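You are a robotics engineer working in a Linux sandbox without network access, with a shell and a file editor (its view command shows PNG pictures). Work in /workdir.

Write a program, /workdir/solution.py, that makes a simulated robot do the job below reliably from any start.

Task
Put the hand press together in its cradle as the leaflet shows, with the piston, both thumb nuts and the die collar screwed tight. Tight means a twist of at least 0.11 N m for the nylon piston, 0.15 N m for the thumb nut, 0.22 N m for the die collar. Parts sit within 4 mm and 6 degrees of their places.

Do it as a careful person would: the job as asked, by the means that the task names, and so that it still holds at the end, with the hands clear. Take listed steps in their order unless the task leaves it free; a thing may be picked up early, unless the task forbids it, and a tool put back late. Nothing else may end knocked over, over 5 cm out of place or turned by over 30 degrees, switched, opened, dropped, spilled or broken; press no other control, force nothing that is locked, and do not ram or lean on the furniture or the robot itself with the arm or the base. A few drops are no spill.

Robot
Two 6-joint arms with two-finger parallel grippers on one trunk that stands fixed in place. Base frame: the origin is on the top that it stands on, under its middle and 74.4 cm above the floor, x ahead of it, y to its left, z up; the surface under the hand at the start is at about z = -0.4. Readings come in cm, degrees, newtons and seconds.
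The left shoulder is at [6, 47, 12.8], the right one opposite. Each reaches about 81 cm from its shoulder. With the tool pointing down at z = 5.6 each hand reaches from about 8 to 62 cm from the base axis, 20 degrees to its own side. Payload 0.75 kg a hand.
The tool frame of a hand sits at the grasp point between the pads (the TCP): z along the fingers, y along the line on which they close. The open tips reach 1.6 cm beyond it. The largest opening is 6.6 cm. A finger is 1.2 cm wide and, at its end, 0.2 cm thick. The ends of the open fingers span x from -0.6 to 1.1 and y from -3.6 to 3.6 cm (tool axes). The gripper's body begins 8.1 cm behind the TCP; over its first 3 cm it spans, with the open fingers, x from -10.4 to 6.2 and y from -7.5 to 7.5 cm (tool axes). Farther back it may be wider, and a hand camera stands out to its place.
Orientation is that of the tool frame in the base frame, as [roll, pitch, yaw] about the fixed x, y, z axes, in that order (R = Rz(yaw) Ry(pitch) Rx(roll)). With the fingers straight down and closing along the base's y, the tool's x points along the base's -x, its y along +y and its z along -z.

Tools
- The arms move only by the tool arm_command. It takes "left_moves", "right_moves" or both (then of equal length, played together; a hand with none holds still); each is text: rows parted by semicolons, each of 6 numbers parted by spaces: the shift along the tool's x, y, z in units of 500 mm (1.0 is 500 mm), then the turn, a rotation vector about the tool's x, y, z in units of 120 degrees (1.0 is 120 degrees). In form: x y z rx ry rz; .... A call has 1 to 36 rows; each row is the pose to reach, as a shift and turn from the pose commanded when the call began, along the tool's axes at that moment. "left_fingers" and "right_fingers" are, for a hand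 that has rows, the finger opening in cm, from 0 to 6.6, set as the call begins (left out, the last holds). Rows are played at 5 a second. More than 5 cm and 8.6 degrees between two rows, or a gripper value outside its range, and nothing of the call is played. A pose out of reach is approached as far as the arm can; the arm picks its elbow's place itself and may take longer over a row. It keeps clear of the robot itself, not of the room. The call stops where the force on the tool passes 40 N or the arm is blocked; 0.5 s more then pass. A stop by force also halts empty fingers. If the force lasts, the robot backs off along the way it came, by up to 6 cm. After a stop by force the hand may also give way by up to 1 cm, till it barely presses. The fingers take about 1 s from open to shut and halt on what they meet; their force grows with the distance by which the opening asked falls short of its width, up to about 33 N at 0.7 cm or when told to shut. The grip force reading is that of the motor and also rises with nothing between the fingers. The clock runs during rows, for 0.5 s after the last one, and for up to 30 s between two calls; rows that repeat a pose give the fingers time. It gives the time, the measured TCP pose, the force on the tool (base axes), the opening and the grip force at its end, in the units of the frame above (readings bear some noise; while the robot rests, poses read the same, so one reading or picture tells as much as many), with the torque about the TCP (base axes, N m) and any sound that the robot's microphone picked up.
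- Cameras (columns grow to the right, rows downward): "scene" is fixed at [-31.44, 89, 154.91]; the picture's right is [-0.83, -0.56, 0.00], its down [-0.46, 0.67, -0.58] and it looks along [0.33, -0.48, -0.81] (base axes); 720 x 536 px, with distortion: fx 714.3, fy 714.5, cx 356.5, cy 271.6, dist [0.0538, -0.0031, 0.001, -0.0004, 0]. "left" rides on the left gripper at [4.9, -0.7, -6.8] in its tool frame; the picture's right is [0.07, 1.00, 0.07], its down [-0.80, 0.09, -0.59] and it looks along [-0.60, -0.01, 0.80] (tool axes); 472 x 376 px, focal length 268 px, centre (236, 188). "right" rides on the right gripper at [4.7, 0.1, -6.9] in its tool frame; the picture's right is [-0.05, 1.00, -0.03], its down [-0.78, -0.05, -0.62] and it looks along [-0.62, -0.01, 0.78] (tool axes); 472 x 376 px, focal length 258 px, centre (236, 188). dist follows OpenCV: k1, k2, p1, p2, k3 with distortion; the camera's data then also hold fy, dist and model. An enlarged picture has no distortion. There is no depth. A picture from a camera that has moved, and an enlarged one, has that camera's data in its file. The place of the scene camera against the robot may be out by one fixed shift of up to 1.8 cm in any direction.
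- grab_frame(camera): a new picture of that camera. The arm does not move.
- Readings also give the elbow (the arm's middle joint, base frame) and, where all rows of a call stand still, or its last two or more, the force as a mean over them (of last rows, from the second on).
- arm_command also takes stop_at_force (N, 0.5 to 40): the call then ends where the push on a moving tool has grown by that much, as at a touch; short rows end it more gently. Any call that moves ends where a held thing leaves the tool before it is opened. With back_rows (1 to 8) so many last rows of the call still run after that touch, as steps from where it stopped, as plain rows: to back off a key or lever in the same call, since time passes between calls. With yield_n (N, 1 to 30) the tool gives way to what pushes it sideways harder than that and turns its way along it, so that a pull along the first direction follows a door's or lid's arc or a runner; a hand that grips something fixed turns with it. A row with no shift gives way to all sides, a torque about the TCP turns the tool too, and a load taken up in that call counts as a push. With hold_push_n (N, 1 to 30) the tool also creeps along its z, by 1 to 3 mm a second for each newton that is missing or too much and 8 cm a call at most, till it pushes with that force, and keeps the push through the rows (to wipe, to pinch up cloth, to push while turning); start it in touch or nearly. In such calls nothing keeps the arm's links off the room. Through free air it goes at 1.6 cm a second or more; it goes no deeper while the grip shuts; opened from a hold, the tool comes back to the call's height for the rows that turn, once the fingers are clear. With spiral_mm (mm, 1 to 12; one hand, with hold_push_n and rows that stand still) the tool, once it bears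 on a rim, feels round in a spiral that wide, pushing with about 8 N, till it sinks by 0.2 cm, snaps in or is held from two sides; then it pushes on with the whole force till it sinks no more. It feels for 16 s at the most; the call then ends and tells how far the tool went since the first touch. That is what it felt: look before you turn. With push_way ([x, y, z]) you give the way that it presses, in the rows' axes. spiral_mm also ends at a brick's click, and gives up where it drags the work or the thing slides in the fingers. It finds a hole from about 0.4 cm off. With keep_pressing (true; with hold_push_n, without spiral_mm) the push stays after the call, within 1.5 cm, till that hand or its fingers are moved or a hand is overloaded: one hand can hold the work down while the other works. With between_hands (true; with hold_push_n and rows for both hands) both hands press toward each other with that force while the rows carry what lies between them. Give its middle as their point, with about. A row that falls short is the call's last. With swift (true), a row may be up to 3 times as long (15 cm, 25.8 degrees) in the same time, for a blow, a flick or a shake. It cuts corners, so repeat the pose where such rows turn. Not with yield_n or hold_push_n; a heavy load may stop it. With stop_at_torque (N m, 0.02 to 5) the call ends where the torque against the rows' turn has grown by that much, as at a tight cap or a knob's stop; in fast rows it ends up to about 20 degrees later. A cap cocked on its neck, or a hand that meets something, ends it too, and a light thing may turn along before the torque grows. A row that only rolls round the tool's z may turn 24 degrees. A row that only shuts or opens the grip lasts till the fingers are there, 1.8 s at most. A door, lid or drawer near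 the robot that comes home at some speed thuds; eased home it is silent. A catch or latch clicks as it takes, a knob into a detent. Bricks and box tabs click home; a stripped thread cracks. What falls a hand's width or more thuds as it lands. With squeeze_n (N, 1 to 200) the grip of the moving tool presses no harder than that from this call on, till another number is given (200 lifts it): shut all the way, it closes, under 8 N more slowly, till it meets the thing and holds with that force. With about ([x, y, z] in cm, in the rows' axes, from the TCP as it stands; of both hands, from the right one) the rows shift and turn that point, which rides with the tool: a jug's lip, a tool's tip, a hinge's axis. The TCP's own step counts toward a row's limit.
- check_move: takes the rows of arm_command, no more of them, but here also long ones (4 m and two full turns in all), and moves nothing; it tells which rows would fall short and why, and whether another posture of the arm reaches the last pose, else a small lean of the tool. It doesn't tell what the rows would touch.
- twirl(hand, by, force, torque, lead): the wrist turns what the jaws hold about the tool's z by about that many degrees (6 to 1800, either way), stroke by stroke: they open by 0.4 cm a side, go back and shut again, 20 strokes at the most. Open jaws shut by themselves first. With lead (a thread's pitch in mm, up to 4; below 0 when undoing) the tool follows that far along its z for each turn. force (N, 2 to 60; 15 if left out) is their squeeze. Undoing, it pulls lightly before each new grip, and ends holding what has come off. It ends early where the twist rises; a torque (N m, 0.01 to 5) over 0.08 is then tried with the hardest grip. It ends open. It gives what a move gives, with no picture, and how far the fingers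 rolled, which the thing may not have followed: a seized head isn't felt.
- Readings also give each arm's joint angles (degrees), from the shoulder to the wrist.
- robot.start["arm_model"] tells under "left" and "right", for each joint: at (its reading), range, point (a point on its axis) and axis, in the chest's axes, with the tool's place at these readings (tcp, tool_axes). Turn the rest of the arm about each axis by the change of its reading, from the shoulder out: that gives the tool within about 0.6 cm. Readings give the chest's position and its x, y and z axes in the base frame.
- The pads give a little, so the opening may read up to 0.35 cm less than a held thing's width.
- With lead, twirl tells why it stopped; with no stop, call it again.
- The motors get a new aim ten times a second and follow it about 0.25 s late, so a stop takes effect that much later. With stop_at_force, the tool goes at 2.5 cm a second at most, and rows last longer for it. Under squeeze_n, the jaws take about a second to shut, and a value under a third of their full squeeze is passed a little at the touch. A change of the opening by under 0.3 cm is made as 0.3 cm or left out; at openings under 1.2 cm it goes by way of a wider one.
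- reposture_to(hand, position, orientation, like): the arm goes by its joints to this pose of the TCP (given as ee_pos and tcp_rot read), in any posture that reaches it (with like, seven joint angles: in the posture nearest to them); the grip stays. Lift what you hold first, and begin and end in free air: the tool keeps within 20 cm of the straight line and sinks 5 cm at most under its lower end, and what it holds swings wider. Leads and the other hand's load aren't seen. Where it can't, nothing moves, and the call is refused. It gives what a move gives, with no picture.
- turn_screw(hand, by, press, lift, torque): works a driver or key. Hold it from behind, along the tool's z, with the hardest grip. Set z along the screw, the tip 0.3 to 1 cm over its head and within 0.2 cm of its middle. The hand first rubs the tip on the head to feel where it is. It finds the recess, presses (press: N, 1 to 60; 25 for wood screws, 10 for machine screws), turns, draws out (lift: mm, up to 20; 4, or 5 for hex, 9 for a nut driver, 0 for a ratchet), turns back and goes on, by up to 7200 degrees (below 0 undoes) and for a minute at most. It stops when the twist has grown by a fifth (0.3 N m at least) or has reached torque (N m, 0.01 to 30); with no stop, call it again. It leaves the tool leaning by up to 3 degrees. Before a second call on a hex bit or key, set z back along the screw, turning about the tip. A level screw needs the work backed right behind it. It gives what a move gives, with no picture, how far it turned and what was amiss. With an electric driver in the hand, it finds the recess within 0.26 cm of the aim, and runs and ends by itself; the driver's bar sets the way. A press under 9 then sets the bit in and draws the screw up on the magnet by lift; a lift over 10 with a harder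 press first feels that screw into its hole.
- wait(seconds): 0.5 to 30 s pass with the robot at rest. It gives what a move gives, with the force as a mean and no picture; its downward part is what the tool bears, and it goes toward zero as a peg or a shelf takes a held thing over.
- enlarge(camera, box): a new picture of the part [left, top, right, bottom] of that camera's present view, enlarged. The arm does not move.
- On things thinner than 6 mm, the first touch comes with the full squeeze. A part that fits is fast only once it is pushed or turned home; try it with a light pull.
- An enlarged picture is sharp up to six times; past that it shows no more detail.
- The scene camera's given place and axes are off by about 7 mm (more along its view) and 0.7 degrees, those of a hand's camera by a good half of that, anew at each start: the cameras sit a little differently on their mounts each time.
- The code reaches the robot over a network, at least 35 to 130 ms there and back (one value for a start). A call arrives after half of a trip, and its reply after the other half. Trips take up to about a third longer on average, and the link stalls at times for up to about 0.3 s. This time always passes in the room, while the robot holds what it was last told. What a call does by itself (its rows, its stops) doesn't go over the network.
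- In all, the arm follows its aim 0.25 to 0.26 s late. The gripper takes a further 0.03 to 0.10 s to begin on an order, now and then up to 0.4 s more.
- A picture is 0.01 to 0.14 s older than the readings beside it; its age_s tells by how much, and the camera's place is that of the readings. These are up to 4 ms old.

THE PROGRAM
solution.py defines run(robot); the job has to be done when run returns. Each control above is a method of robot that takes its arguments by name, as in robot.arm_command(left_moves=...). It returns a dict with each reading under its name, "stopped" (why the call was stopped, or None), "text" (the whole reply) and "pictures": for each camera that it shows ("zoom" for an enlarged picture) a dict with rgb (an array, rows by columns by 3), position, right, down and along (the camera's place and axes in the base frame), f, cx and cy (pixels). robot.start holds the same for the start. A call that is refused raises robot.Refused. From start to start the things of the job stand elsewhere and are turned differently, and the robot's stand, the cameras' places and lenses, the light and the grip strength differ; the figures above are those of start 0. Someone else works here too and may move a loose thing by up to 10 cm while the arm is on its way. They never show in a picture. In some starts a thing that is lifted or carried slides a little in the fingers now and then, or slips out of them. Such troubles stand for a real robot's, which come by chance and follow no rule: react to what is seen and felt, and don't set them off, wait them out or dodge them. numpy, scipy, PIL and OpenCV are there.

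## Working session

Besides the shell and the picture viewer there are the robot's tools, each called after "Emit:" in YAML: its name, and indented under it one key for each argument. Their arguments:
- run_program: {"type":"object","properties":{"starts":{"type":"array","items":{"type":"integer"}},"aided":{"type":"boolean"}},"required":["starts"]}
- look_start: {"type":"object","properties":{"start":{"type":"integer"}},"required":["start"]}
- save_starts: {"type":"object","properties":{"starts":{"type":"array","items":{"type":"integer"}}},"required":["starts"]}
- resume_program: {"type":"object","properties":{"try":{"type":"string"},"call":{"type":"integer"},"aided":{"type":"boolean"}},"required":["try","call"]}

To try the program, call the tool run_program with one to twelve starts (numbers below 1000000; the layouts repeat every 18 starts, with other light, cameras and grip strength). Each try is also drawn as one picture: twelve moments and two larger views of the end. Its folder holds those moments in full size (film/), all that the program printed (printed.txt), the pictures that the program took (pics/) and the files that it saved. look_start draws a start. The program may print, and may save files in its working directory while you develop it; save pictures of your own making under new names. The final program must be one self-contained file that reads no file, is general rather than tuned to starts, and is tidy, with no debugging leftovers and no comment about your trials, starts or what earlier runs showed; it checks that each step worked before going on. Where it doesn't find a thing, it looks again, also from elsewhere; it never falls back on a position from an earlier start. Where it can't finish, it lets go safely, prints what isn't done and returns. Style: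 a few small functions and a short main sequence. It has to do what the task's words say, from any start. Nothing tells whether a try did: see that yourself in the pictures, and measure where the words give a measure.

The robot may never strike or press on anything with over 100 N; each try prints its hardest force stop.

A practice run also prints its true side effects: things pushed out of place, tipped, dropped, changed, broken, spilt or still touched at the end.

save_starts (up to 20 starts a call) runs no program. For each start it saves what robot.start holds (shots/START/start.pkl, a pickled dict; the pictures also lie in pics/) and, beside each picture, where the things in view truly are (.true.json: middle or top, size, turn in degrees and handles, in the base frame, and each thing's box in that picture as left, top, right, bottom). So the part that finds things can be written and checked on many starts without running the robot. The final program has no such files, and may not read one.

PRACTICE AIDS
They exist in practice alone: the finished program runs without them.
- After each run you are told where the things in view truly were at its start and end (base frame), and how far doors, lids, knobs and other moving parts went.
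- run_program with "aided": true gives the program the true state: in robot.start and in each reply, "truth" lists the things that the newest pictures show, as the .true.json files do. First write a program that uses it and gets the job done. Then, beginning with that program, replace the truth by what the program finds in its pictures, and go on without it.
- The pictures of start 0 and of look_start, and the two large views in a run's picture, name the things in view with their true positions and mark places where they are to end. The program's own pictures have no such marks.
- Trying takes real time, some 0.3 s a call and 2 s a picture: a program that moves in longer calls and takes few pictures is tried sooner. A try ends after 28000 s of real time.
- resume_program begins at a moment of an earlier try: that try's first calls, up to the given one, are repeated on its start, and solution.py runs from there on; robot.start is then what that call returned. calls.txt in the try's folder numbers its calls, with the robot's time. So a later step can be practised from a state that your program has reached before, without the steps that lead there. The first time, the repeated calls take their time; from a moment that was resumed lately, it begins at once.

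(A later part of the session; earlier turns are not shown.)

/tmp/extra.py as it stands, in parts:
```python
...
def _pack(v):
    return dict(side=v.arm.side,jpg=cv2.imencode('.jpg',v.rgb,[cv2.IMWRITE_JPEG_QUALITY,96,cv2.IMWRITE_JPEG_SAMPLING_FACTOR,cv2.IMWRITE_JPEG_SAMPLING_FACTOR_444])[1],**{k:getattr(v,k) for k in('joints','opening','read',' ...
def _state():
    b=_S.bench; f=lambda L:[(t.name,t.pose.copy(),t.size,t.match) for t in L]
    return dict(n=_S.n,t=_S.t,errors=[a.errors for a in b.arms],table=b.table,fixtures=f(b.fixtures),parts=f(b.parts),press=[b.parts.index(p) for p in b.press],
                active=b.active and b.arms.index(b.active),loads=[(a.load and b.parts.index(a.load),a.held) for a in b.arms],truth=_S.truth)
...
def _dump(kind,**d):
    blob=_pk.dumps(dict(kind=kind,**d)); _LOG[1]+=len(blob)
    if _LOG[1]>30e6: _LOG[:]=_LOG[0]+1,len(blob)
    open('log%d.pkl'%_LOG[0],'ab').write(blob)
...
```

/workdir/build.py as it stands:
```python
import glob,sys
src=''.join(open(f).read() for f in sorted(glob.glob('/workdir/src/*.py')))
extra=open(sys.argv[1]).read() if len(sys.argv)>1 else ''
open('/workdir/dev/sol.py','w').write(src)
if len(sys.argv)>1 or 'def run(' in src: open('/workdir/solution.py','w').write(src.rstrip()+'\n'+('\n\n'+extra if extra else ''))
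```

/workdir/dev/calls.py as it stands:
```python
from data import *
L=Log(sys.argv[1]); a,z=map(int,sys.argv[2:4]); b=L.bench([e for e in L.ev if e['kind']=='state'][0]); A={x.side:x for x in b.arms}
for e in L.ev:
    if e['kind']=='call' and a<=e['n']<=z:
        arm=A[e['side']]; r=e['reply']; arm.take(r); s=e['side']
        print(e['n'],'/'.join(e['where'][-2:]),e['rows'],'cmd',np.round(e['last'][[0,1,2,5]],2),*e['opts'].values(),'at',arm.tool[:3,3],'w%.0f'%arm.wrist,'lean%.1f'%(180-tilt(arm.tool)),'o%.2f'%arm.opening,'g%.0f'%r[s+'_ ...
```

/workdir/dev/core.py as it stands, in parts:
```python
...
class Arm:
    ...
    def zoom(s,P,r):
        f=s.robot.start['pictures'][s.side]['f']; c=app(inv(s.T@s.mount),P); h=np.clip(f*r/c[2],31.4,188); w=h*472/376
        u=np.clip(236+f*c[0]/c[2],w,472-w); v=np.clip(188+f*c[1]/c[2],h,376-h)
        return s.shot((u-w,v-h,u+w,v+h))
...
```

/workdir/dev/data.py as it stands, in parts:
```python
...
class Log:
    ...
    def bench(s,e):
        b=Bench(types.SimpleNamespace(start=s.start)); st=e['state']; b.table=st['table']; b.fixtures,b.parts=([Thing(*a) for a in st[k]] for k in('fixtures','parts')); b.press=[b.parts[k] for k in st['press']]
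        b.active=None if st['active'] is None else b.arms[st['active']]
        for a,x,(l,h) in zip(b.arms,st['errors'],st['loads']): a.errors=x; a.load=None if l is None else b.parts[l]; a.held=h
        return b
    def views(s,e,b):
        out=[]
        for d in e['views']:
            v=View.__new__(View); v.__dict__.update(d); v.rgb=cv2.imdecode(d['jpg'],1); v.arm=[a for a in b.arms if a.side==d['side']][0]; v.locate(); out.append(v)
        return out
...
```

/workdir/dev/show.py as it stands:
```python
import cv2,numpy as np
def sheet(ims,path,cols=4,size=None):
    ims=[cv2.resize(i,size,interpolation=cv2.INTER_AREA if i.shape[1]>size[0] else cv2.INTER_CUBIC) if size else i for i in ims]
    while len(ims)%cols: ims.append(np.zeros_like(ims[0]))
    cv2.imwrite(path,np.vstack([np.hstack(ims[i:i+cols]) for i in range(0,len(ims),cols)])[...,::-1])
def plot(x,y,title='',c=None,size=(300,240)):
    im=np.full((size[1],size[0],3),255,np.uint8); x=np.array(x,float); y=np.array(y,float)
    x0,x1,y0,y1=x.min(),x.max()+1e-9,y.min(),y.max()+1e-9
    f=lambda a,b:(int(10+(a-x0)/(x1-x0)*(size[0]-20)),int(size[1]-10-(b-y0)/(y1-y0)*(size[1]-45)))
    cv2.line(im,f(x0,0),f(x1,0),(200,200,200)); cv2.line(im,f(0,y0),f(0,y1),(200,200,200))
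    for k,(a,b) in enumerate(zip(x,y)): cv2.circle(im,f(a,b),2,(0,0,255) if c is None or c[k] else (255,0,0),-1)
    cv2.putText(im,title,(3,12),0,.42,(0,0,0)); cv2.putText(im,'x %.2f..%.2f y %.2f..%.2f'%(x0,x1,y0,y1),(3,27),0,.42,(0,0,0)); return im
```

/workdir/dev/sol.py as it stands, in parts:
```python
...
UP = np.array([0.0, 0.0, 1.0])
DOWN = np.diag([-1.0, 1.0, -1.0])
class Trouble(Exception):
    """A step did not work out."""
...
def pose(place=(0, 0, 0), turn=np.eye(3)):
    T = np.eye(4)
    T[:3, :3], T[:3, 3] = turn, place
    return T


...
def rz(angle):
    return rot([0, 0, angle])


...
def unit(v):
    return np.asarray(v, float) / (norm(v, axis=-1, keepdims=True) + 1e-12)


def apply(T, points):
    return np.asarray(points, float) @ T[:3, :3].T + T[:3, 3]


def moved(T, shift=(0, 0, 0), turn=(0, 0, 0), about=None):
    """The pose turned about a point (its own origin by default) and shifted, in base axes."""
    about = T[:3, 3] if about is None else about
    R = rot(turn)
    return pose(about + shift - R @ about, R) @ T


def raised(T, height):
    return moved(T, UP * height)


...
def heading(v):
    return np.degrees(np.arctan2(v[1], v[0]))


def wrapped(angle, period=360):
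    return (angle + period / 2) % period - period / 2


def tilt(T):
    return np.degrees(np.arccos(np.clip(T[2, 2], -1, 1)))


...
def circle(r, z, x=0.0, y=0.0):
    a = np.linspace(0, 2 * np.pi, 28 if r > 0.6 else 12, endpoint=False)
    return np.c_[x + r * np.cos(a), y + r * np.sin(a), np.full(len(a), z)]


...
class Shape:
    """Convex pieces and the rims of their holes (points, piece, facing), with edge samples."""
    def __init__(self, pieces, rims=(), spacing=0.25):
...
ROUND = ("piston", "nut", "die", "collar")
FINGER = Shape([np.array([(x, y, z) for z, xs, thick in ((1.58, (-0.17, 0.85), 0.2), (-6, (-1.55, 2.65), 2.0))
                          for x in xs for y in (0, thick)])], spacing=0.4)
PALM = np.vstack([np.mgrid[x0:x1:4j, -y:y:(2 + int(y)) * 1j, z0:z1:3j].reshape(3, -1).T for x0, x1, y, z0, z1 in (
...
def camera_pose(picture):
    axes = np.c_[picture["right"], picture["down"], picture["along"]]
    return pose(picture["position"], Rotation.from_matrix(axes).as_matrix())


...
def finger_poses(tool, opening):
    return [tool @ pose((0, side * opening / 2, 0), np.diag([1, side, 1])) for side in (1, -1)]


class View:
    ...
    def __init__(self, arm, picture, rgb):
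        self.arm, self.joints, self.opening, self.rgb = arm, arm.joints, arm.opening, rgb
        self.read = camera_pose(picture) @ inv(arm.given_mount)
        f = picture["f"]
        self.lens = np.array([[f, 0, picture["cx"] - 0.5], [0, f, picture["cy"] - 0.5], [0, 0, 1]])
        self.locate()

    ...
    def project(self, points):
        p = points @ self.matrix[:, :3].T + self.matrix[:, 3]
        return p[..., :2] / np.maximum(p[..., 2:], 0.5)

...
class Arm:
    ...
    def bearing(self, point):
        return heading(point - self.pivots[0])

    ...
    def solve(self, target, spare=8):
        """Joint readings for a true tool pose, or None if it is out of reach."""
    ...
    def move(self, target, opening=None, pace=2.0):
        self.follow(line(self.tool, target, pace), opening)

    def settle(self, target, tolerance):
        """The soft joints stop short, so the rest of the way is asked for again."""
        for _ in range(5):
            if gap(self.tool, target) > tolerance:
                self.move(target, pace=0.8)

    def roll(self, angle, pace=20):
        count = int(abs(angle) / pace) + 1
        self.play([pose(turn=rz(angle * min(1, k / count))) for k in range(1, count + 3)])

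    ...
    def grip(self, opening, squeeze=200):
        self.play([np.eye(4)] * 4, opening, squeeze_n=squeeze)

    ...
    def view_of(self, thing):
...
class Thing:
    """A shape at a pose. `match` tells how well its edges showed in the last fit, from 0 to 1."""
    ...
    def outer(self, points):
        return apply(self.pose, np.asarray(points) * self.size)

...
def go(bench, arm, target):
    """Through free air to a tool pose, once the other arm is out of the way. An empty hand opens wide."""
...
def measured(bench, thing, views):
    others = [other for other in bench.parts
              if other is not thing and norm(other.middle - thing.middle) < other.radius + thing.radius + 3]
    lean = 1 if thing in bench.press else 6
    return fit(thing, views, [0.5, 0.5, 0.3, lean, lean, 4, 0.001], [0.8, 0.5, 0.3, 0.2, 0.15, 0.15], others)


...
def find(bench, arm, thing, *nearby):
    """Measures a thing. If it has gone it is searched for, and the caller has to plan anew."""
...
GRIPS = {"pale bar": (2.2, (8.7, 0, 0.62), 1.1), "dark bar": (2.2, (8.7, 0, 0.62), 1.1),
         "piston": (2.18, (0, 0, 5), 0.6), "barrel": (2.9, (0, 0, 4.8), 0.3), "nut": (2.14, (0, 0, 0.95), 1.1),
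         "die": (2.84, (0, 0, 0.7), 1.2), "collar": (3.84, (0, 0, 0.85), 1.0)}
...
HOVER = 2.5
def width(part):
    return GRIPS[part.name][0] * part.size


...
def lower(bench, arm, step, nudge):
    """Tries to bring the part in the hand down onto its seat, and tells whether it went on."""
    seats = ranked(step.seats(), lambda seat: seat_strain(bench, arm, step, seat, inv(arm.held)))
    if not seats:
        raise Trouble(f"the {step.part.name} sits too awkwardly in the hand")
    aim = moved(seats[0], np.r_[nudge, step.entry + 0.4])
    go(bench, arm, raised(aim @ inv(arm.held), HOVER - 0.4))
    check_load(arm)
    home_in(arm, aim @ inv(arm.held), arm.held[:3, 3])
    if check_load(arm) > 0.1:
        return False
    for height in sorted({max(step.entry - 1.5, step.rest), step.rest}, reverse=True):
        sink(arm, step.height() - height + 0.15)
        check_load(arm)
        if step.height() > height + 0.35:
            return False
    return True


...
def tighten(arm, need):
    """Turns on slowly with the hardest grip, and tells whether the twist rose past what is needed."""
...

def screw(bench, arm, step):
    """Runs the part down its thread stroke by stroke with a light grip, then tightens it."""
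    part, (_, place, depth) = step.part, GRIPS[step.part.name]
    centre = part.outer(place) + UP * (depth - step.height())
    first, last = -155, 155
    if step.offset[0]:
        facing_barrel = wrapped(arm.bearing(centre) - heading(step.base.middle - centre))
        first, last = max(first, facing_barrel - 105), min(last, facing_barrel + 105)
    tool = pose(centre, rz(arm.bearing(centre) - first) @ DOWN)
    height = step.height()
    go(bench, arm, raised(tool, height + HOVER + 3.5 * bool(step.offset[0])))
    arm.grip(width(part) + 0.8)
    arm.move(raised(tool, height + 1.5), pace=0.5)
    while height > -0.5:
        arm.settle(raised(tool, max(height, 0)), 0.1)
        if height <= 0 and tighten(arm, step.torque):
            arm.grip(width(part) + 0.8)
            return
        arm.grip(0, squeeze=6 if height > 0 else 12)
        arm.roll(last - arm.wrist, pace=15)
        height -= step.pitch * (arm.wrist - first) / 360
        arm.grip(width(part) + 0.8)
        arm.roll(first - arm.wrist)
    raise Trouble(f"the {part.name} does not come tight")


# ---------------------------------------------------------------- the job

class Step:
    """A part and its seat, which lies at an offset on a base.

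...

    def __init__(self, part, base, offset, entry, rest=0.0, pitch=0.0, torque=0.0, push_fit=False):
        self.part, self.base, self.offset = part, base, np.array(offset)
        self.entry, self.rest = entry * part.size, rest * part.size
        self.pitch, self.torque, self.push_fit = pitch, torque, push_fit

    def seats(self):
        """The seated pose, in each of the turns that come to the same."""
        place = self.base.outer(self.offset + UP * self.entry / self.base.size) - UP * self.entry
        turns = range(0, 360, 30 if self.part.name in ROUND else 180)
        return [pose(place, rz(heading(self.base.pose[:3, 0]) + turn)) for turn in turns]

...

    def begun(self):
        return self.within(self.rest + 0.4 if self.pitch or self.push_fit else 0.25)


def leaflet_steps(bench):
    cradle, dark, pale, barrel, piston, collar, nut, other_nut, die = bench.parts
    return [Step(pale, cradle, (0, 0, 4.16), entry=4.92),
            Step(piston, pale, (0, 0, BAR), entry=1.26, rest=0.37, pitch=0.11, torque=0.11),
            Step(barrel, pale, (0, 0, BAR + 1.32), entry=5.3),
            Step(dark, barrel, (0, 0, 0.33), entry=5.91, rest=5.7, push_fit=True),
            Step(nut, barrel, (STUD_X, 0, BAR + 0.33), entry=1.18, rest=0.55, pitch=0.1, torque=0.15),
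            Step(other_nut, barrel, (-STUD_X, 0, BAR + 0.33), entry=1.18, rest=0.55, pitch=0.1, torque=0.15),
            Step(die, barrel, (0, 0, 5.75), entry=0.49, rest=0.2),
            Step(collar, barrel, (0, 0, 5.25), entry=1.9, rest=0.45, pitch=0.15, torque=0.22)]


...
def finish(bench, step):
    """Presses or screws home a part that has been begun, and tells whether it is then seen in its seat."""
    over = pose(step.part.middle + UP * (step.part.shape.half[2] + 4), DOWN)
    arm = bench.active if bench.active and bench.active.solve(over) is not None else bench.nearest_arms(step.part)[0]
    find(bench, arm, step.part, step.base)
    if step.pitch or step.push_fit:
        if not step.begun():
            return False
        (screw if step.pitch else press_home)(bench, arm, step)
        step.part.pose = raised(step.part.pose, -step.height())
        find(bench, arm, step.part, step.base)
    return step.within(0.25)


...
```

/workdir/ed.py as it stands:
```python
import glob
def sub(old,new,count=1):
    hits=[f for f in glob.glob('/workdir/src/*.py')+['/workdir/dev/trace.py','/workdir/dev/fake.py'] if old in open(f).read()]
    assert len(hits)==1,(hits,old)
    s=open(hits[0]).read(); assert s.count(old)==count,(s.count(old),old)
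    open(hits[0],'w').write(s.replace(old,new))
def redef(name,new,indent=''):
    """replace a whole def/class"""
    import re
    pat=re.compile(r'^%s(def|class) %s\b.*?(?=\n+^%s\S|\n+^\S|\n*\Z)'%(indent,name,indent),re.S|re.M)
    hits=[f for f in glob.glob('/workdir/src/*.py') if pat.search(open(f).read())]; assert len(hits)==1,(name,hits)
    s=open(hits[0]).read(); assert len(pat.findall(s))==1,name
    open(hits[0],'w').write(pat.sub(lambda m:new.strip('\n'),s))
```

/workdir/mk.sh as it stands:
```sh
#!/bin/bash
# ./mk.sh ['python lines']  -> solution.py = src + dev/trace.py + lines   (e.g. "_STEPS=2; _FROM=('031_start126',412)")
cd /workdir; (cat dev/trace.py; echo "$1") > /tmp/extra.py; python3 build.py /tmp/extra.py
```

View /tmp/a.png

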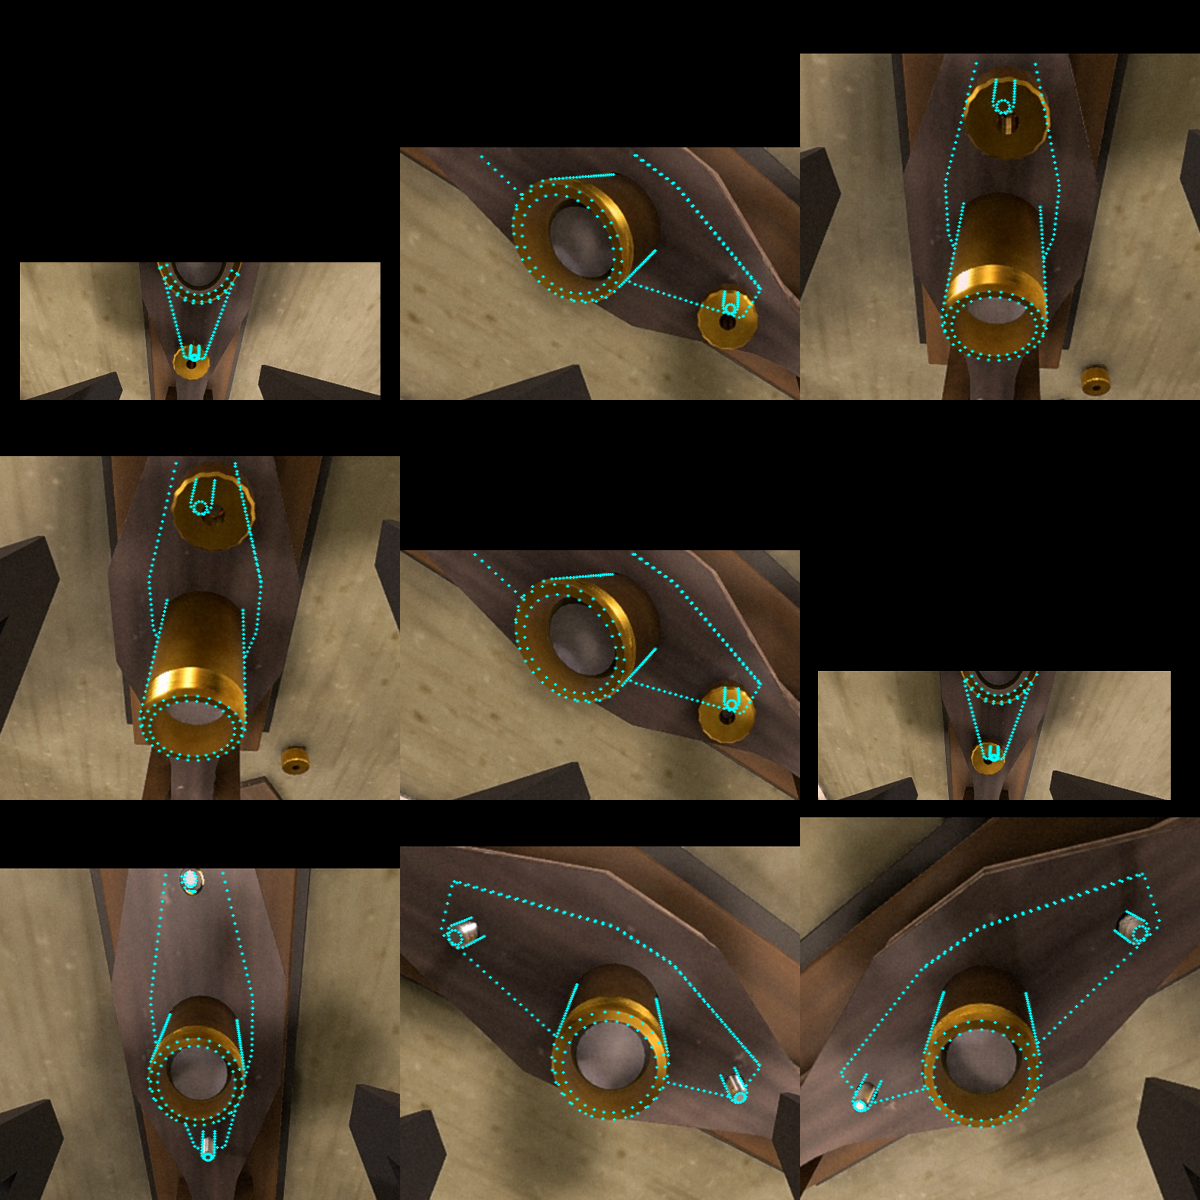

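```bash
cd /workdir/dev; python3 calls.py 035_start130 1044 1066; echo; python3 calls.py 035_start130 1135 1156;  python3 calls.py 035_start130 1228 1236
```

```text
1044 screw/grip 4 cmd [0. 0. 0. 0.] 200 2.9109291063341933 at [ 29.88 -15.97  16.32] w25 lean0.1 o2.90 g0 F [-1 -2 -4] tw-0.04 
1045 move/follow 9 cmd [0.04 0.03 3.97 0.21] at [ 29.98 -15.94  13.14] w26 lean1.4 o2.90 g0 F [1 0 3] tw-0.02 
1046 move/follow 4 cmd [ 0.18 -0.06  2.28 -0.21] at [ 29.96 -16.    10.89] w26 lean0.1 o2.90 g0 F [0 0 4] tw-0.01 
1047 move/follow 2 cmd [ 0.08 -0.09  0.03 -0.08] at [ 29.91 -16.06  10.84] w26 lean0.2 o2.90 g0 F [ 0 -1  1] tw-0.02 
1048 screw/grip 4 cmd [0. 0. 0. 0.] 6 0.0 at [ 29.86 -16.16  10.69] w26 lean0.4 o2.08 g7 F [1 1 2] tw-0.01 
1049 screw/roll 11 cmd [  0.    0.    0.  129.3] at [ 29.83 -16.    10.65] w155 lean0.2 o1.96 g4 F [0 2 1] tw0.04 
1050 screw/grip 4 cmd [0. 0. 0. 0.] 200 2.9109291063341933 at [ 29.98 -16.13  10.66] w155 lean0.2 o2.86 g0 F [1 1 1] tw0.04 
1051 screw/roll 9 cmd [   0.      0.      0.   -131.58] at [ 29.91 -16.19  10.64] w24 lean0.4 o2.86 g0 F [-1 -1  1] tw-0.06 
1052 move/follow 2 cmd [-0.06  0.04 -0.19  2.04] at [ 29.92 -16.2   10.64] w25 lean0.5 o2.86 g0 F [-3 -4 -1] tw0.06 
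1053 move/follow 2 cmd [-0.05  0.06 -0.19  0.54] at [ 29.96 -16.16  10.64] w26 lean0.4 o2.86 g0 F [0 1 0] tw-0.03 
1054 move/follow 2 cmd [ 0.01  0.04 -0.19 -0.46] at [ 29.96 -16.16  10.64] w26 lean0.4 o2.86 g0 F [-1 -2 -3] tw-0.01 
1055 move/follow 2 cmd [ 0.01  0.04 -0.19 -0.37] at [ 29.98 -16.12  10.62] w26 lean0.1 o2.86 g0 F [ 5  6 -1] tw-0.02 
1056 move/follow 2 cmd [ 0.04  0.02 -0.21 -0.07] at [ 29.93 -16.14  10.79] w26 lean0.1 o2.86 g0 F [ 4  3 -3] tw-0.01 
1057 screw/grip 4 cmd [0. 0. 0. 0.] 6 0.0 at [ 29.91 -16.13  10.95] w25 lean0.3 o2.00 g6 F [ 1  1 -1] tw0.04 
1058 screw/roll 11 cmd [  0.   0.   0. 130.] at [ 29.93 -16.11  10.95] w155 lean0.3 o2.00 g6 F [1 1 0] tw0.10 
1059 screw/grip 4 cmd [0. 0. 0. 0.] 200 2.9109291063341933 at [ 29.92 -16.1   10.95] w155 lean0.3 o2.90 g0 F [-1  1 -1] tw0.01 
1060 screw/roll 9 cmd [   0.      0.      0.   -132.08] at [ 29.89 -16.11  10.96] w24 lean0.3 o2.90 g0 F [ 2  3 -1] tw-0.02 
1061 move/follow 2 cmd [-0.03 -0.02  0.17  2.22] at [ 29.85 -16.09  10.97] w25 lean0.2 o2.90 g0 F [ 2  1 -1] tw0.01 
1062 move/follow 2 cmd [-0.06 -0.06  0.18  0.82] at [ 29.9  -16.05  10.95] w26 lean0.4 o2.90 g0 F [2 2 1] tw0.03 
1063 move/follow 2 cmd [ 0.   -0.07  0.16  0.01] at [ 29.9  -16.05  10.95] w26 lean0.4 o2.90 g0 F [1 1 0] tw-0.00 
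1064 move/follow 2 cmd [ 0.   -0.07  0.16 -0.19] at [ 29.88 -16.08  10.96] w26 lean0.3 o2.90 g0 F [0 0 1] tw-0.04 
1065 move/follow 2 cmd [-0.03 -0.05  0.17 -0.19] at [ 29.95 -16.12  10.97] w26 lean0.3 o2.90 g0 F [-1 -1  2] tw-0.02 
1066 screw/grip 4 cmd [0. 0. 0. 0.] 6 0.0 at [ 29.87 -16.2   10.77] w26 lean0.4 o2.05 g6 F [-4 -4  0] tw-0.04 

1135 move/follow 2 cmd [-0.12 -0.03 -0.15  2.01] at [ 29.94 -16.05  10.3 ] w25 lean0.1 o2.89 g0 F [ 0 -1  0] tw-0.02 
1136 move/follow 2 cmd [ 0.04 -0.06 -0.16  0.8 ] at [ 29.89 -16.12  10.3 ] w26 lean0.2 o2.87 g0 F [-3 -1 -1] tw-0.00 
1137 move/follow 2 cmd [-0.04 -0.02 -0.16  0.11] at [ 29.85 -16.17  10.32] w26 lean0.4 o2.86 g0 F [ 0  1 -1] tw-0.01 
1138 move/follow 2 cmd [-0.09  0.01 -0.14  0.11] at [ 29.87 -16.18  10.33] w26 lean0.4 o2.87 g0 F [ 0  1 -1] tw0.02 
1139 move/follow 2 cmd [-0.08  0.03 -0.13 -0.39] at [ 29.96 -16.15  10.42] w26 lean0.3 o2.89 g0 F [-2 -1 -4] tw-0.10 
1140 screw/grip 4 cmd [0. 0. 0. 0.] 6 0.0 at [ 30.   -16.16  10.43] w26 lean0.2 o2.07 g6 F [0 1 0] tw-0.05 
1141 screw/roll 11 cmd [  0.    0.    0.  129.1] at [ 30.04 -16.17  10.39] w155 lean0.2 o2.05 g6 F [2 2 0] tw0.06 
1142 screw/grip 4 cmd [0. 0. 0. 0.] 200 2.9109291063341933 at [ 30.08 -16.17  10.39] w155 lean0.3 o2.86 g0 F [ 3  2 -1] tw-0.06 
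1143 screw/roll 9 cmd [   0.      0.      0.   -131.68] at [ 29.97 -16.07  10.45] w24 lean0.2 o2.83 g0 F [-2  0 -2] tw-0.01 
1144 move/follow 2 cmd [ 0.06 -0.02  0.03  2.1 ] at [ 29.98 -16.08  10.45] w25 lean0.2 o2.85 g0 F [ 1  2 -2] tw0.02 
1145 screw/grip 4 cmd [0. 0. 0. 0.] 6 0.0 at [ 30.08 -16.13  10.46] w25 lean0.2 o2.09 g7 F [0 2 0] tw-0.05 
1146 screw/roll 11 cmd [  0.   0.   0. 130.] at [ 30.   -16.24  10.46] w155 lean0.3 o2.09 g7 F [0 1 0] tw0.05 
1147 screw/grip 4 cmd [0. 0. 0. 0.] 200 2.9109291063341933 at [ 30.09 -16.28  10.45] w155 lean0.4 o2.89 g0 F [ 3  3 -2] tw-0.02 
1148 screw/roll 9 cmd [   0.      0.      0.   -131.98] at [ 30.01 -16.08  10.51] w24 lean0.3 o2.86 g0 F [2 6 1] tw-0.08 
1149 move/follow 2 cmd [0.09 0.02 0.12 1.98] at [ 29.97 -16.13  10.51] w25 lean0.2 o2.87 g0 F [-1  1 -1] tw0.02 
1150 move/follow 2 cmd [0.03 0.04 0.12 0.49] at [ 29.94 -16.14  10.52] w26 lean0.1 o2.89 g0 F [-1 -2 -1] tw-0.00 
1151 move/follow 2 cmd [-0.    0.04  0.13 -0.21] at [ 29.94 -16.14  10.52] w26 lean0.1 o2.89 g0 F [-1 -2  0] tw-0.01 
1152 move/follow 2 cmd [-0.    0.03  0.13 -0.21] at [ 29.94 -16.14  10.52] w26 lean0.1 o2.89 g0 F [0 0 1] tw-0.02 
1153 move/follow 2 cmd [-0.    0.04  0.13 -0.21] at [ 29.98 -16.1   10.52] w25 lean0.3 o2.89 g0 F [0 0 2] tw-0.05 
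1154 screw/grip 4 cmd [0. 0. 0. 0.] 6 0.0 at [ 30.07 -16.04  10.45] w25 lean0.6 o2.09 g7 F [-2 -2  1] tw0.01 
1155 screw/roll 11 cmd [  0.    0.    0.  129.6] at [ 30.11 -16.38  10.51] w93 lean0.7 o1.98 g4 F [2 4 1] tw-0.10 stopped in row 8 (right hand): the arm was blocked
1156 move/follow 6 cmd [-0.21 -0.06 -4.    0.25] at [ 29.84 -16.49  14.02] w93 lean1.5 o0.00 g13 F [ 1 -1  0] tw-0.03 stopped in row 6 (right hand): the held thing left
1228 screw/grip 4 cmd [0. 0. 0. 0.] 200 2.9109291063341933 at [ 30.14 -16.43  10.05] w155 lean0.3 o2.86 g0 F [ 4  5 -1] tw-0.01 
1229 screw/roll 9 cmd [   0.      0.      0.   -132.25] at [ 29.65 -16.32  10.18] w24 lean0.2 o2.82 g0 F [-2  2  1] tw-0.11 
1230 move/follow 2 cmd [-0.27  0.12  0.02  1.38] at [ 29.67 -16.32  10.18] w24 lean0.1 o2.83 g0 F [-4 -2  0] tw-0.04 
1231 move/follow 2 cmd [-0.26  0.13  0.02  0.87] at [ 29.9  -16.25  10.29] w25 lean0.2 o2.83 g0 F [-5 -4  1] tw-0.03 
1232 move/follow 2 cmd [-0.02  0.18  0.13 -0.24] at [ 29.98 -16.15  10.18] w25 lean0.2 o2.83 g0 F [-5 -5  0] tw-0.06 
1233 move/follow 2 cmd [ 0.1   0.13  0.02 -0.34] at [ 29.99 -16.08  10.08] w25 lean0.1 o2.85 g0 F [-4 -4 -1] tw-0.03 
1234 move/follow 2 cmd [ 0.13  0.07 -0.07  0.07] at [ 29.98 -16.07  10.08] w25 lean0.1 o2.86 g0 F [-1 -2 -1] tw-0.00 
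1235 screw/grip 4 cmd [0. 0. 0. 0.] 6 0.0 at [ 30.02 -16.13  10.08] w25 lean0.1 o2.03 g7 F [ 0 -2  0] tw-0.03 
1236 screw/roll 11 cmd [  0.    0.    0.  130.3] at [ 29.95 -16.66  10.42] w77 lean2.4 o2.00 g5 F [ 1  2 -4] tw0.37 stopped in row 7 (right hand): the arm was blocked
```

```bash
cd /workdir; python3 -c "
import cv2
im=cv2.imread('runs/035_start130/film.png'); cv2.imwrite('/tmp/a.png',cv2.resize(im[600:,:],None,fx=1.3,fy=1.3))"; cd dev; python3 calls.py 035_start130 1044 1236 | grep -E "screw/roll" | awk '{$2="";print}' | cut -c1-130 | sed 's/cmd \[[^]]*\]//'
```

```text
1049  11  at [ 29.83 -16. 10.65] w155 lean0.2 o1.96 g4 F [0 2 1] tw0.04
1051  9  at [ 29.91 -16.19 10.64] w24 lean0.4 o2.86 g0 F [-1 -1 1] tw-0.06
1058  11  at [ 29.93 -16.11 10.95] w155 lean0.3 o2.00 g6 F [1 1 0] tw0.10
1060  9  at [ 29.89 -16.11 10.96] w24 lean0.3 o2.90 g0 F [ 2 3 -1] tw-0.02
1067  11  at [ 29.92 -16.12 10.73] w154 lean0.3 o2.04 g6 F [-2 0 -1] tw0.03
1069  9  at [ 29.98 -16.19 10.69] w24 lean0.3 o2.92 g0 F [-2 -2 0] tw-0.04
1076  11  at [ 29.82 -16.13 10.5 ] w154 lean0.2 o2.09 g6 F [6 7 0] tw0.03
1078  9  at [ 29.75 -16.02 10.51] w24 lean0.1 o2.89 g0 F [4 6 0] tw-0.03
1085  11  at [ 29.96 -16.04 10.81] w154 lean0.2 o2.09 g6 F [1 2 0] tw0.07
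1087  9  at [ 29.96 -15.96 10.8 ] w24 lean0.4 o2.89 g0 F [ 1 3 -2] tw-0.03
1092  11  at [ 29.88 -16.1 10.72] w154 lean0.1 o1.96 g5 F [2 2 1] tw0.01
1094  9  at [ 29.86 -16.23 10.75] w23 lean0.1 o2.96 g0 F [ 4 4 -1] tw-0.04
1098  11  at [ 30. -16.13 10.71] w155 lean0.3 o2.03 g5 F [-1 -1 -1] tw0.01
1100  9  at [ 29.79 -16.02 10.71] w24 lean0.2 o2.92 g0 F [-4 -3 -2] tw-0.02
1105  11  at [ 30.02 -16.03 10.58] w155 lean0.3 o2.07 g7 F [ 0 -1 1] tw0.03
1107  9  at [ 30.04 -16. 10.59] w24 lean0.4 o2.87 g0 F [-1 -2 0] tw-0.01
1114  11  at [ 29.84 -15.61 10.67] w154 lean0.7 o1.82 g5 F [ 3 8 -6] tw0.06
1116  9  at [ 30.04 -16.14 10.66] w24 lean0.1 o2.92 g0 F [ 2 4 -2] tw-0.05
1123  11  at [ 30. -16.09 10.83] w155 lean0.0 o1.96 g4 F [-2 -3 1] tw0.02
1125  9  at [ 30.03 -16.03 10.84] w23 lean0.4 o2.94 g0 F [ 0 2 -1] tw-0.06
1132  11  at [ 29.93 -16.11 10.32] w154 lean0.2 o1.99 g6 F [0 1 0] tw0.10
1134  9  at [ 29.81 -16.15 10.31] w24 lean0.4 o2.86 g0 F [-1 2 2] tw-0.04
1141  11  at [ 30.04 -16.17 10.39] w155 lean0.2 o2.05 g6 F [2 2 0] tw0.06
1143  9  at [ 29.97 -16.07 10.45] w24 lean0.2 o2.83 g0 F [-2 0 -2] tw-0.01
1146  11  at [ 30. -16.24 10.46] w155 lean0.3 o2.09 g7 F [0 1 0] tw0.05
1148  9  at [ 30.01 -16.08 10.51] w24 lean0.3 o2.86 g0 F [2 6 1] tw-0.08
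1155  11  at [ 30.11 -16.38 10.51] w93 lean0.7 o1.98 g4 F [2 4 1] tw-0.10 stopped in row 8 (right hand): the 
1173  11  at [ 29.79 -16.15 10.21] w155 lean0.3 o1.96 g3 F [ 0 -1 2] tw0.04
1175  9  at [ 29.51 -16. 10.15] w23 lean0.2 o2.92 g0 F [-2 1 2] tw-0.07
1179  11  at [ 30.04 -16.17 10.4 ] w154 lean0.1 o1.98 g6 F [-2 0 0] tw0.03
1181  9  at [ 29.9 -16.14 10.42] w23 lean0.2 o2.85 g0 F [-3 0 0] tw-0.13
1187  11  at [ 29.74 -16.11 10.28] w154 lean0.4 o2.02 g6 F [3 3 0] tw0.02
1189  9  at [ 29.67 -16.18 10.28] w23 lean0.6 o2.90 g0 F [0 2 0] tw-0.04
1193  11  at [ 29.97 -16.14 10.49] w155 lean0.4 o1.96 g4 F [-1 -1 -2] tw-0.02
1195  9  at [ 29.8 -15.99 10.48] w23 lean0.6 o2.83 g0 F [-1 1 1] tw-0.04
1200  11  at [ 29.95 -16.21 10.19] w155 lean0.7 o1.96 g6 F [0 0 0] tw0.04
1202  9  at [ 29.83 -16.03 10.17] w23 lean0.6 o2.83 g0 F [-2 0 2] tw-0.04
1209  11  at [ 29.83 -16.11 10.17] w154 lean0.3 o1.99 g7 F [3 8 0] tw0.03
1211  9  at [ 29.73 -16.23 10.33] w24 lean0.3 o2.85 g0 F [0 5 0] tw-0.11
1218  11  at [ 29.99 -16.14 10.28] w154 lean0.4 o2.07 g7 F [-3 -4 1] tw0.06
1220  9  at [ 29.83 -15.93 10.27] w24 lean0.2 o2.86 g0 F [-1 0 2] tw-0.05
1227  11  at [ 29.88 -15.89 10.12] w154 lean0.7 o1.86 g7 F [ 6 10 0] tw-0.01
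1229  9  at [ 29.65 -16.32 10.18] w24 lean0.2 o2.82 g0 F [-2 2 1] tw-0.11
1236  11  at [ 29.95 -16.66 10.42] w77 lean2.4 o2.00 g5 F [ 1 2 -4] tw0.37 stopped in row 7 (right hand): the
```

View /tmp/a.png

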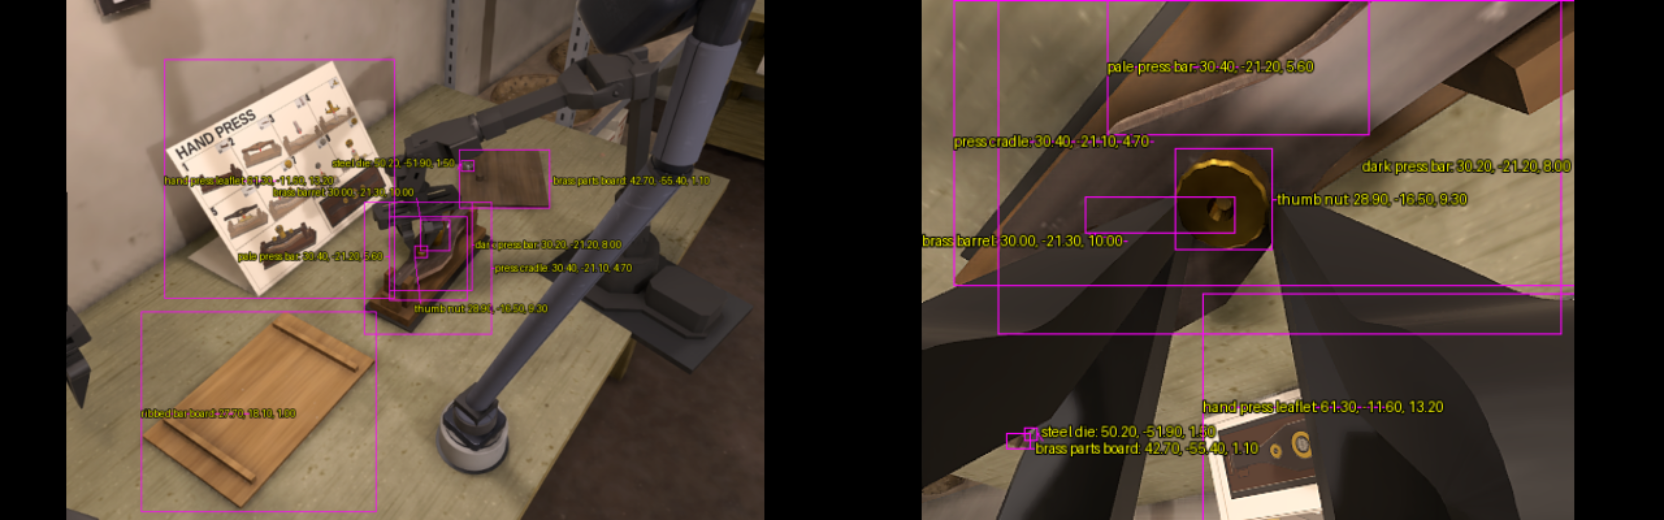

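```bash
cd /workdir; cat > exp/p3.py <<'E'
_FROM=('035_start130',1236)
def leaflet_steps(b):
    R,L=b.arms; rb=R.robot; c=np.array([30,-18.5,12.]); b.active=None; th=Thing('barrel',pose(c-UP*3),.75); ims=[]
    def look(eye):
        z=unit(c-eye); x=unit(np.cross(UP,z)); C=pose(eye,np.c_[x,np.cross(z,x),z]); T=C@inv(L.mount); q=L.solve(T,3)
        if q is None:
            C=pose(eye,np.c_[-x,-np.cross(z,x),z]); T=C@inv(L.mount); q=L.solve(T,3)
        print(eye,T[:3,3],q)
        if q is None: return
        go(b,L,T); v=L.view_of(th); ims.append(_pack(v))
    for eye in ((14,0,20),(16,-5,24),(40,4,24),(27,4,26)): look(np.array(eye,float))
    _dump('extra',views=ims,state=_state(),tool=R.tool,opening=R.opening)
    p=rb.grab_frame(camera='scene')['pictures']['scene']; u=apply(inv(camera_pose(p)),c); u=np.array([p['cx'],p['cy']])+p['f']*u[:2]/u[2]
    cv2.imwrite('zoom.png',rb.enlarge(camera='scene',box=[u[0]-60,u[1]-45,u[0]+60,u[1]+45])['pictures']['zoom']['rgb'][...,::-1])
    raise SystemError
E
./mk.sh "$(cat exp/p3.py)"
```

```text
(no output)
```

Emit:
resume_program:
  try: "035_start130"
  call: 1236
  aided: true

```text
start 130: the program ran to its end; ended at 1626 s after 14 calls; force stops 0; side effects: hp nut is still touched; hp barrel is still touched; picture: runs/036_start130/film.png
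truly, at the start (base frame, cm): pale press bar middle [22.8, 17.0, 3.2], turned 103.0 degrees; brass barrel middle [43.5, -46.8, 3.8], turned -25.0 degrees; dark press bar middle [33.6, 19.2, 2.6], turned 107.0 degrees; steel die middle [50.2, -51.9, 1.5], turned 25.0 degrees; nylon piston middle [34.8, -55.8, 2.1], turned 0.0 degrees; thumb nut middle [42.7, -36.8, 0.7], turned -74.0 degrees; thumb nut middle [40.2, -56.0, 1.5], turned -118.0 degrees; die collar middle [55.6, -56.7, 1.5], turned -145.0 degrees; press cradle middle [30.8, -20.8, 4.4], turned -75.0 degrees; brass parts board middle [42.7, -55.4, 1.1], turned -45.0 degrees; hand press leaflet middle [61.3, -11.6, 13.2], turned -78.0 degrees; ribbed bar board middle [27.7, 18.1, 1.0], turned -77.0 degrees
truly, at the end (base frame, cm): pale press bar middle [30.5, -21.2, 5.5], turned -75.0 degrees; brass barrel middle [30.1, -21.4, 10.0], turned -76.0 degrees; dark press bar middle [30.4, -21.2, 7.9], turned 105.0 degrees; steel die middle [50.2, -51.9, 1.5], turned 25.0 degrees; thumb nut middle [42.7, -36.8, 0.7], turned -74.0 degrees; thumb nut middle [29.1, -16.6, 9.3], turned -85.0 degrees; die collar middle [55.6, -56.7, 1.5], turned -145.0 degrees; press cradle middle [30.5, -21.1, 4.6], turned -75.0 degrees; ribbed bar board middle [27.7, 18.1, 1.0], turned -77.0 degrees; hand press leaflet middle [61.3, -11.6, 13.2], turned -78.0 degrees; brass parts board middle [42.7, -55.4, 1.1], turned -45.0 degrees
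[14.  0. 20.] [19.01 -6.68 18.17] [ 81.91  17.36  84.25 -23.96  48.95  38.  ]
[16. -5. 24.] [ 21.12 -10.74  20.26] [78.3  36.26 44.37 -9.9  79.07 25.69]
[40.  4. 24.] [36.22 -3.08 21.04] [ 47.32  38.95  39.94  34.62  87.34 -73.77]
1243  1617       TEXT left hand out of reach, approached as far as the arm can: row 4 (row 4: the arm would meet the other arm; short by 0.6 cm and 2.0 degrees)
[27.  4. 26.] [27.44 -3.68 22.27] [ 62.07  21.05  65.8   14.42  69.   -30.8 ]
1250  1625 DEV ABORT
1250  1625 end real 571 cpu 1
```

```bash
cd /workdir/dev; cat > t_x.py <<'E'
from data import *
L=Log('036_start130'); e=[e for e in L.ev if e['kind']=='extra'][0]; b=L.bench(e); ims=[]
for v in L.views(e,b):
    im=(255*(v.rgb/255.)**.55).astype(np.uint8)
    for T in finger_poses(e['tool'],e['opening']):
        for u in v.project(apply(T,FINGER.points)): cv2.circle(im,tuple(int(a) for a in u),1,(0,255,255),-1)
    ims.append(im[::-1,::-1].copy() if v.camera[2,1]>0 else im)
ims.append((255*(cv2.imread('/workdir/runs/036_start130/zoom.png')[...,::-1]/255.)**.55).astype(np.uint8))
sheet(ims,'/tmp/a.png',3,(590,470))
E
python3 t_x.py
```

```text
(no output)
```

View /tmp/a.png

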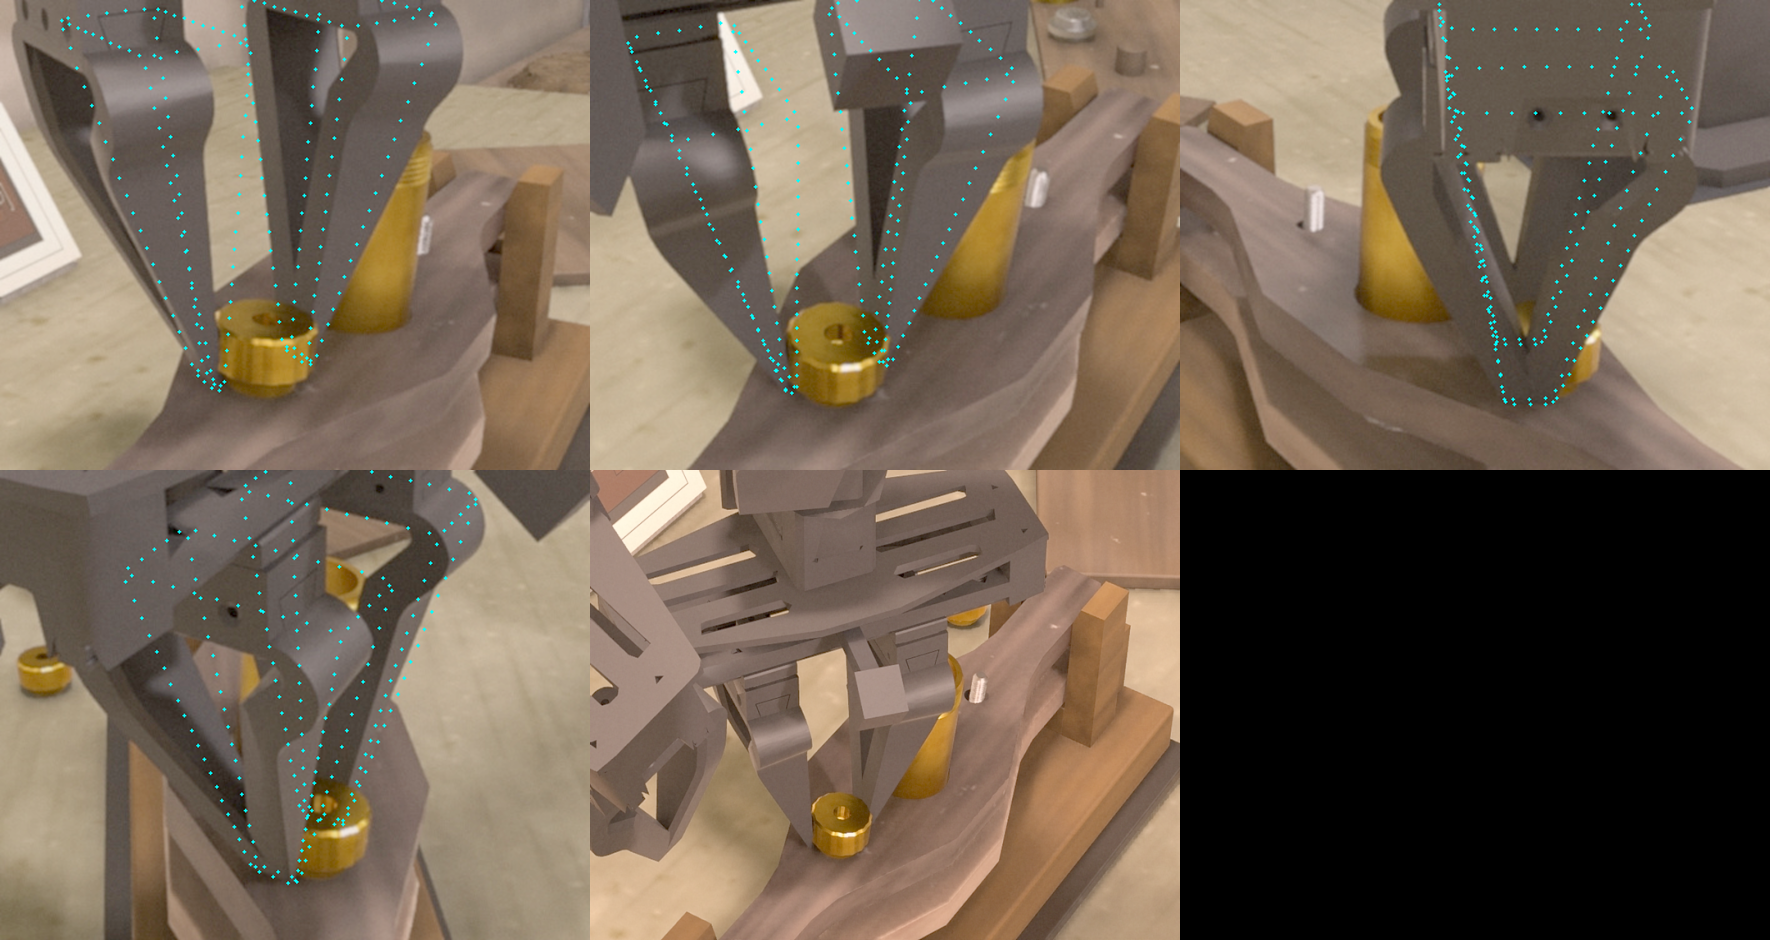

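```bash
cd /workdir
python3 - <<'E'
from ed import *
sub('''FINGER = Shape([np.array([(x, y, z) for z, xs, thick in ((1.58, (-0.17, 0.85), 0.2), (-6, (-1.55, 2.65), 2.0))
                          for x in xs for y in (0, thick)])], spacing=0.4)''',
'''FINGER = Shape([np.array([(x, y, 1.58) for x in (-0.17, 0.85) for y in (0, 0.2)]
                         + [(-1.55, 0, -6), (2.65, 0, -6), (-2.9, 2.1, -4.7), (2.9, 2.1, -4.7)])], spacing=0.4)''')
redef('screw','''
def screw(bench, arm, step):
    """Runs the part down its thread stroke by stroke with a light grip, then tightens it."""
    part, (_, place, depth) = step.part, GRIPS[step.part.name]
    height, clear = step.height(), width(part) + 0.7
    centre = part.outer(place) + UP * (depth - height)
    first, last = -155, 155
    if step.offset[0]:
        # Beside the barrel, the fingers have room only while the gap between them faces it.
        first, last = wrapped(arm.bearing(centre) - heading(step.base.middle - centre), 180) + np.array([-35, 35])
    tool = pose(centre, rz(arm.bearing(centre) - first) @ DOWN)
    go(bench, arm, raised(tool, height + HOVER + 3.5 * bool(step.offset[0])))
    arm.grip(clear)
    arm.move(raised(tool, height + 1.5), pace=0.5)
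    arm.move(raised(tool, height + 0.1), pace=0.2)
    while height > -0.5:
        rise = arm.tool[2, 3] - tool[2, 3]
        rise = rise if -0.15 < rise - max(height, 0) < 0.4 else max(height, 0) + 0.1
        arm.settle(moved(tool, UP * rise, UP * (first - arm.wrist)), 0.13)
        try:
            if height <= 0 and tighten(arm, step.torque):
                return
            arm.grip(0, squeeze=6 if height > 0 else 12)
            arm.roll(last - arm.wrist, pace=15)
        finally:
            arm.grip(clear)
        height -= step.pitch * (arm.wrist - first) / 360
        arm.roll(first - arm.wrist)
    raise Trouble(f"the {part.name} does not come tight")
''')
sub("[0.5, 0.5, 0.3, lean, lean, 4, 0.001]","[0.5, 0.5, 0.3, lean, lean, lean, 0.001]")
sub('''    def __init__(self, part, base, offset, entry, rest=0.0, pitch=0.0, torque=0.0, push_fit=False):
        self.part, self.base, self.offset = part, base, np.array(offset)
''','''    def __init__(self, part, base, offset, entry, rest=0.0, pitch=0.0, torque=0.0, push_fit=False, support=None):
        self.part, self.base, self.offset = part, base, np.array(offset)
        self.support, self.engaged = support or base, False
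''')
sub('''    def begun(self):
''','''    def begun(self):
        if self.engaged and norm((self.part.pose - self.seats()[0])[:2, 3]) < 1:
            return True
''')
sub("find(bench, arm, step.part, step.base)","find(bench, arm, step.part, step.support)",2)
sub('''            return False
        (screw if''','''            return False
        step.engaged = True
        (screw if''')
sub("rest=0.55, pitch=0.1, torque=0.15),","rest=0.6, pitch=0.1, torque=0.15, support=dark),",2)
E
./mk.sh "_FROM=('034_start130',1030); _TRIES=4"
```

```text
(no output)
```

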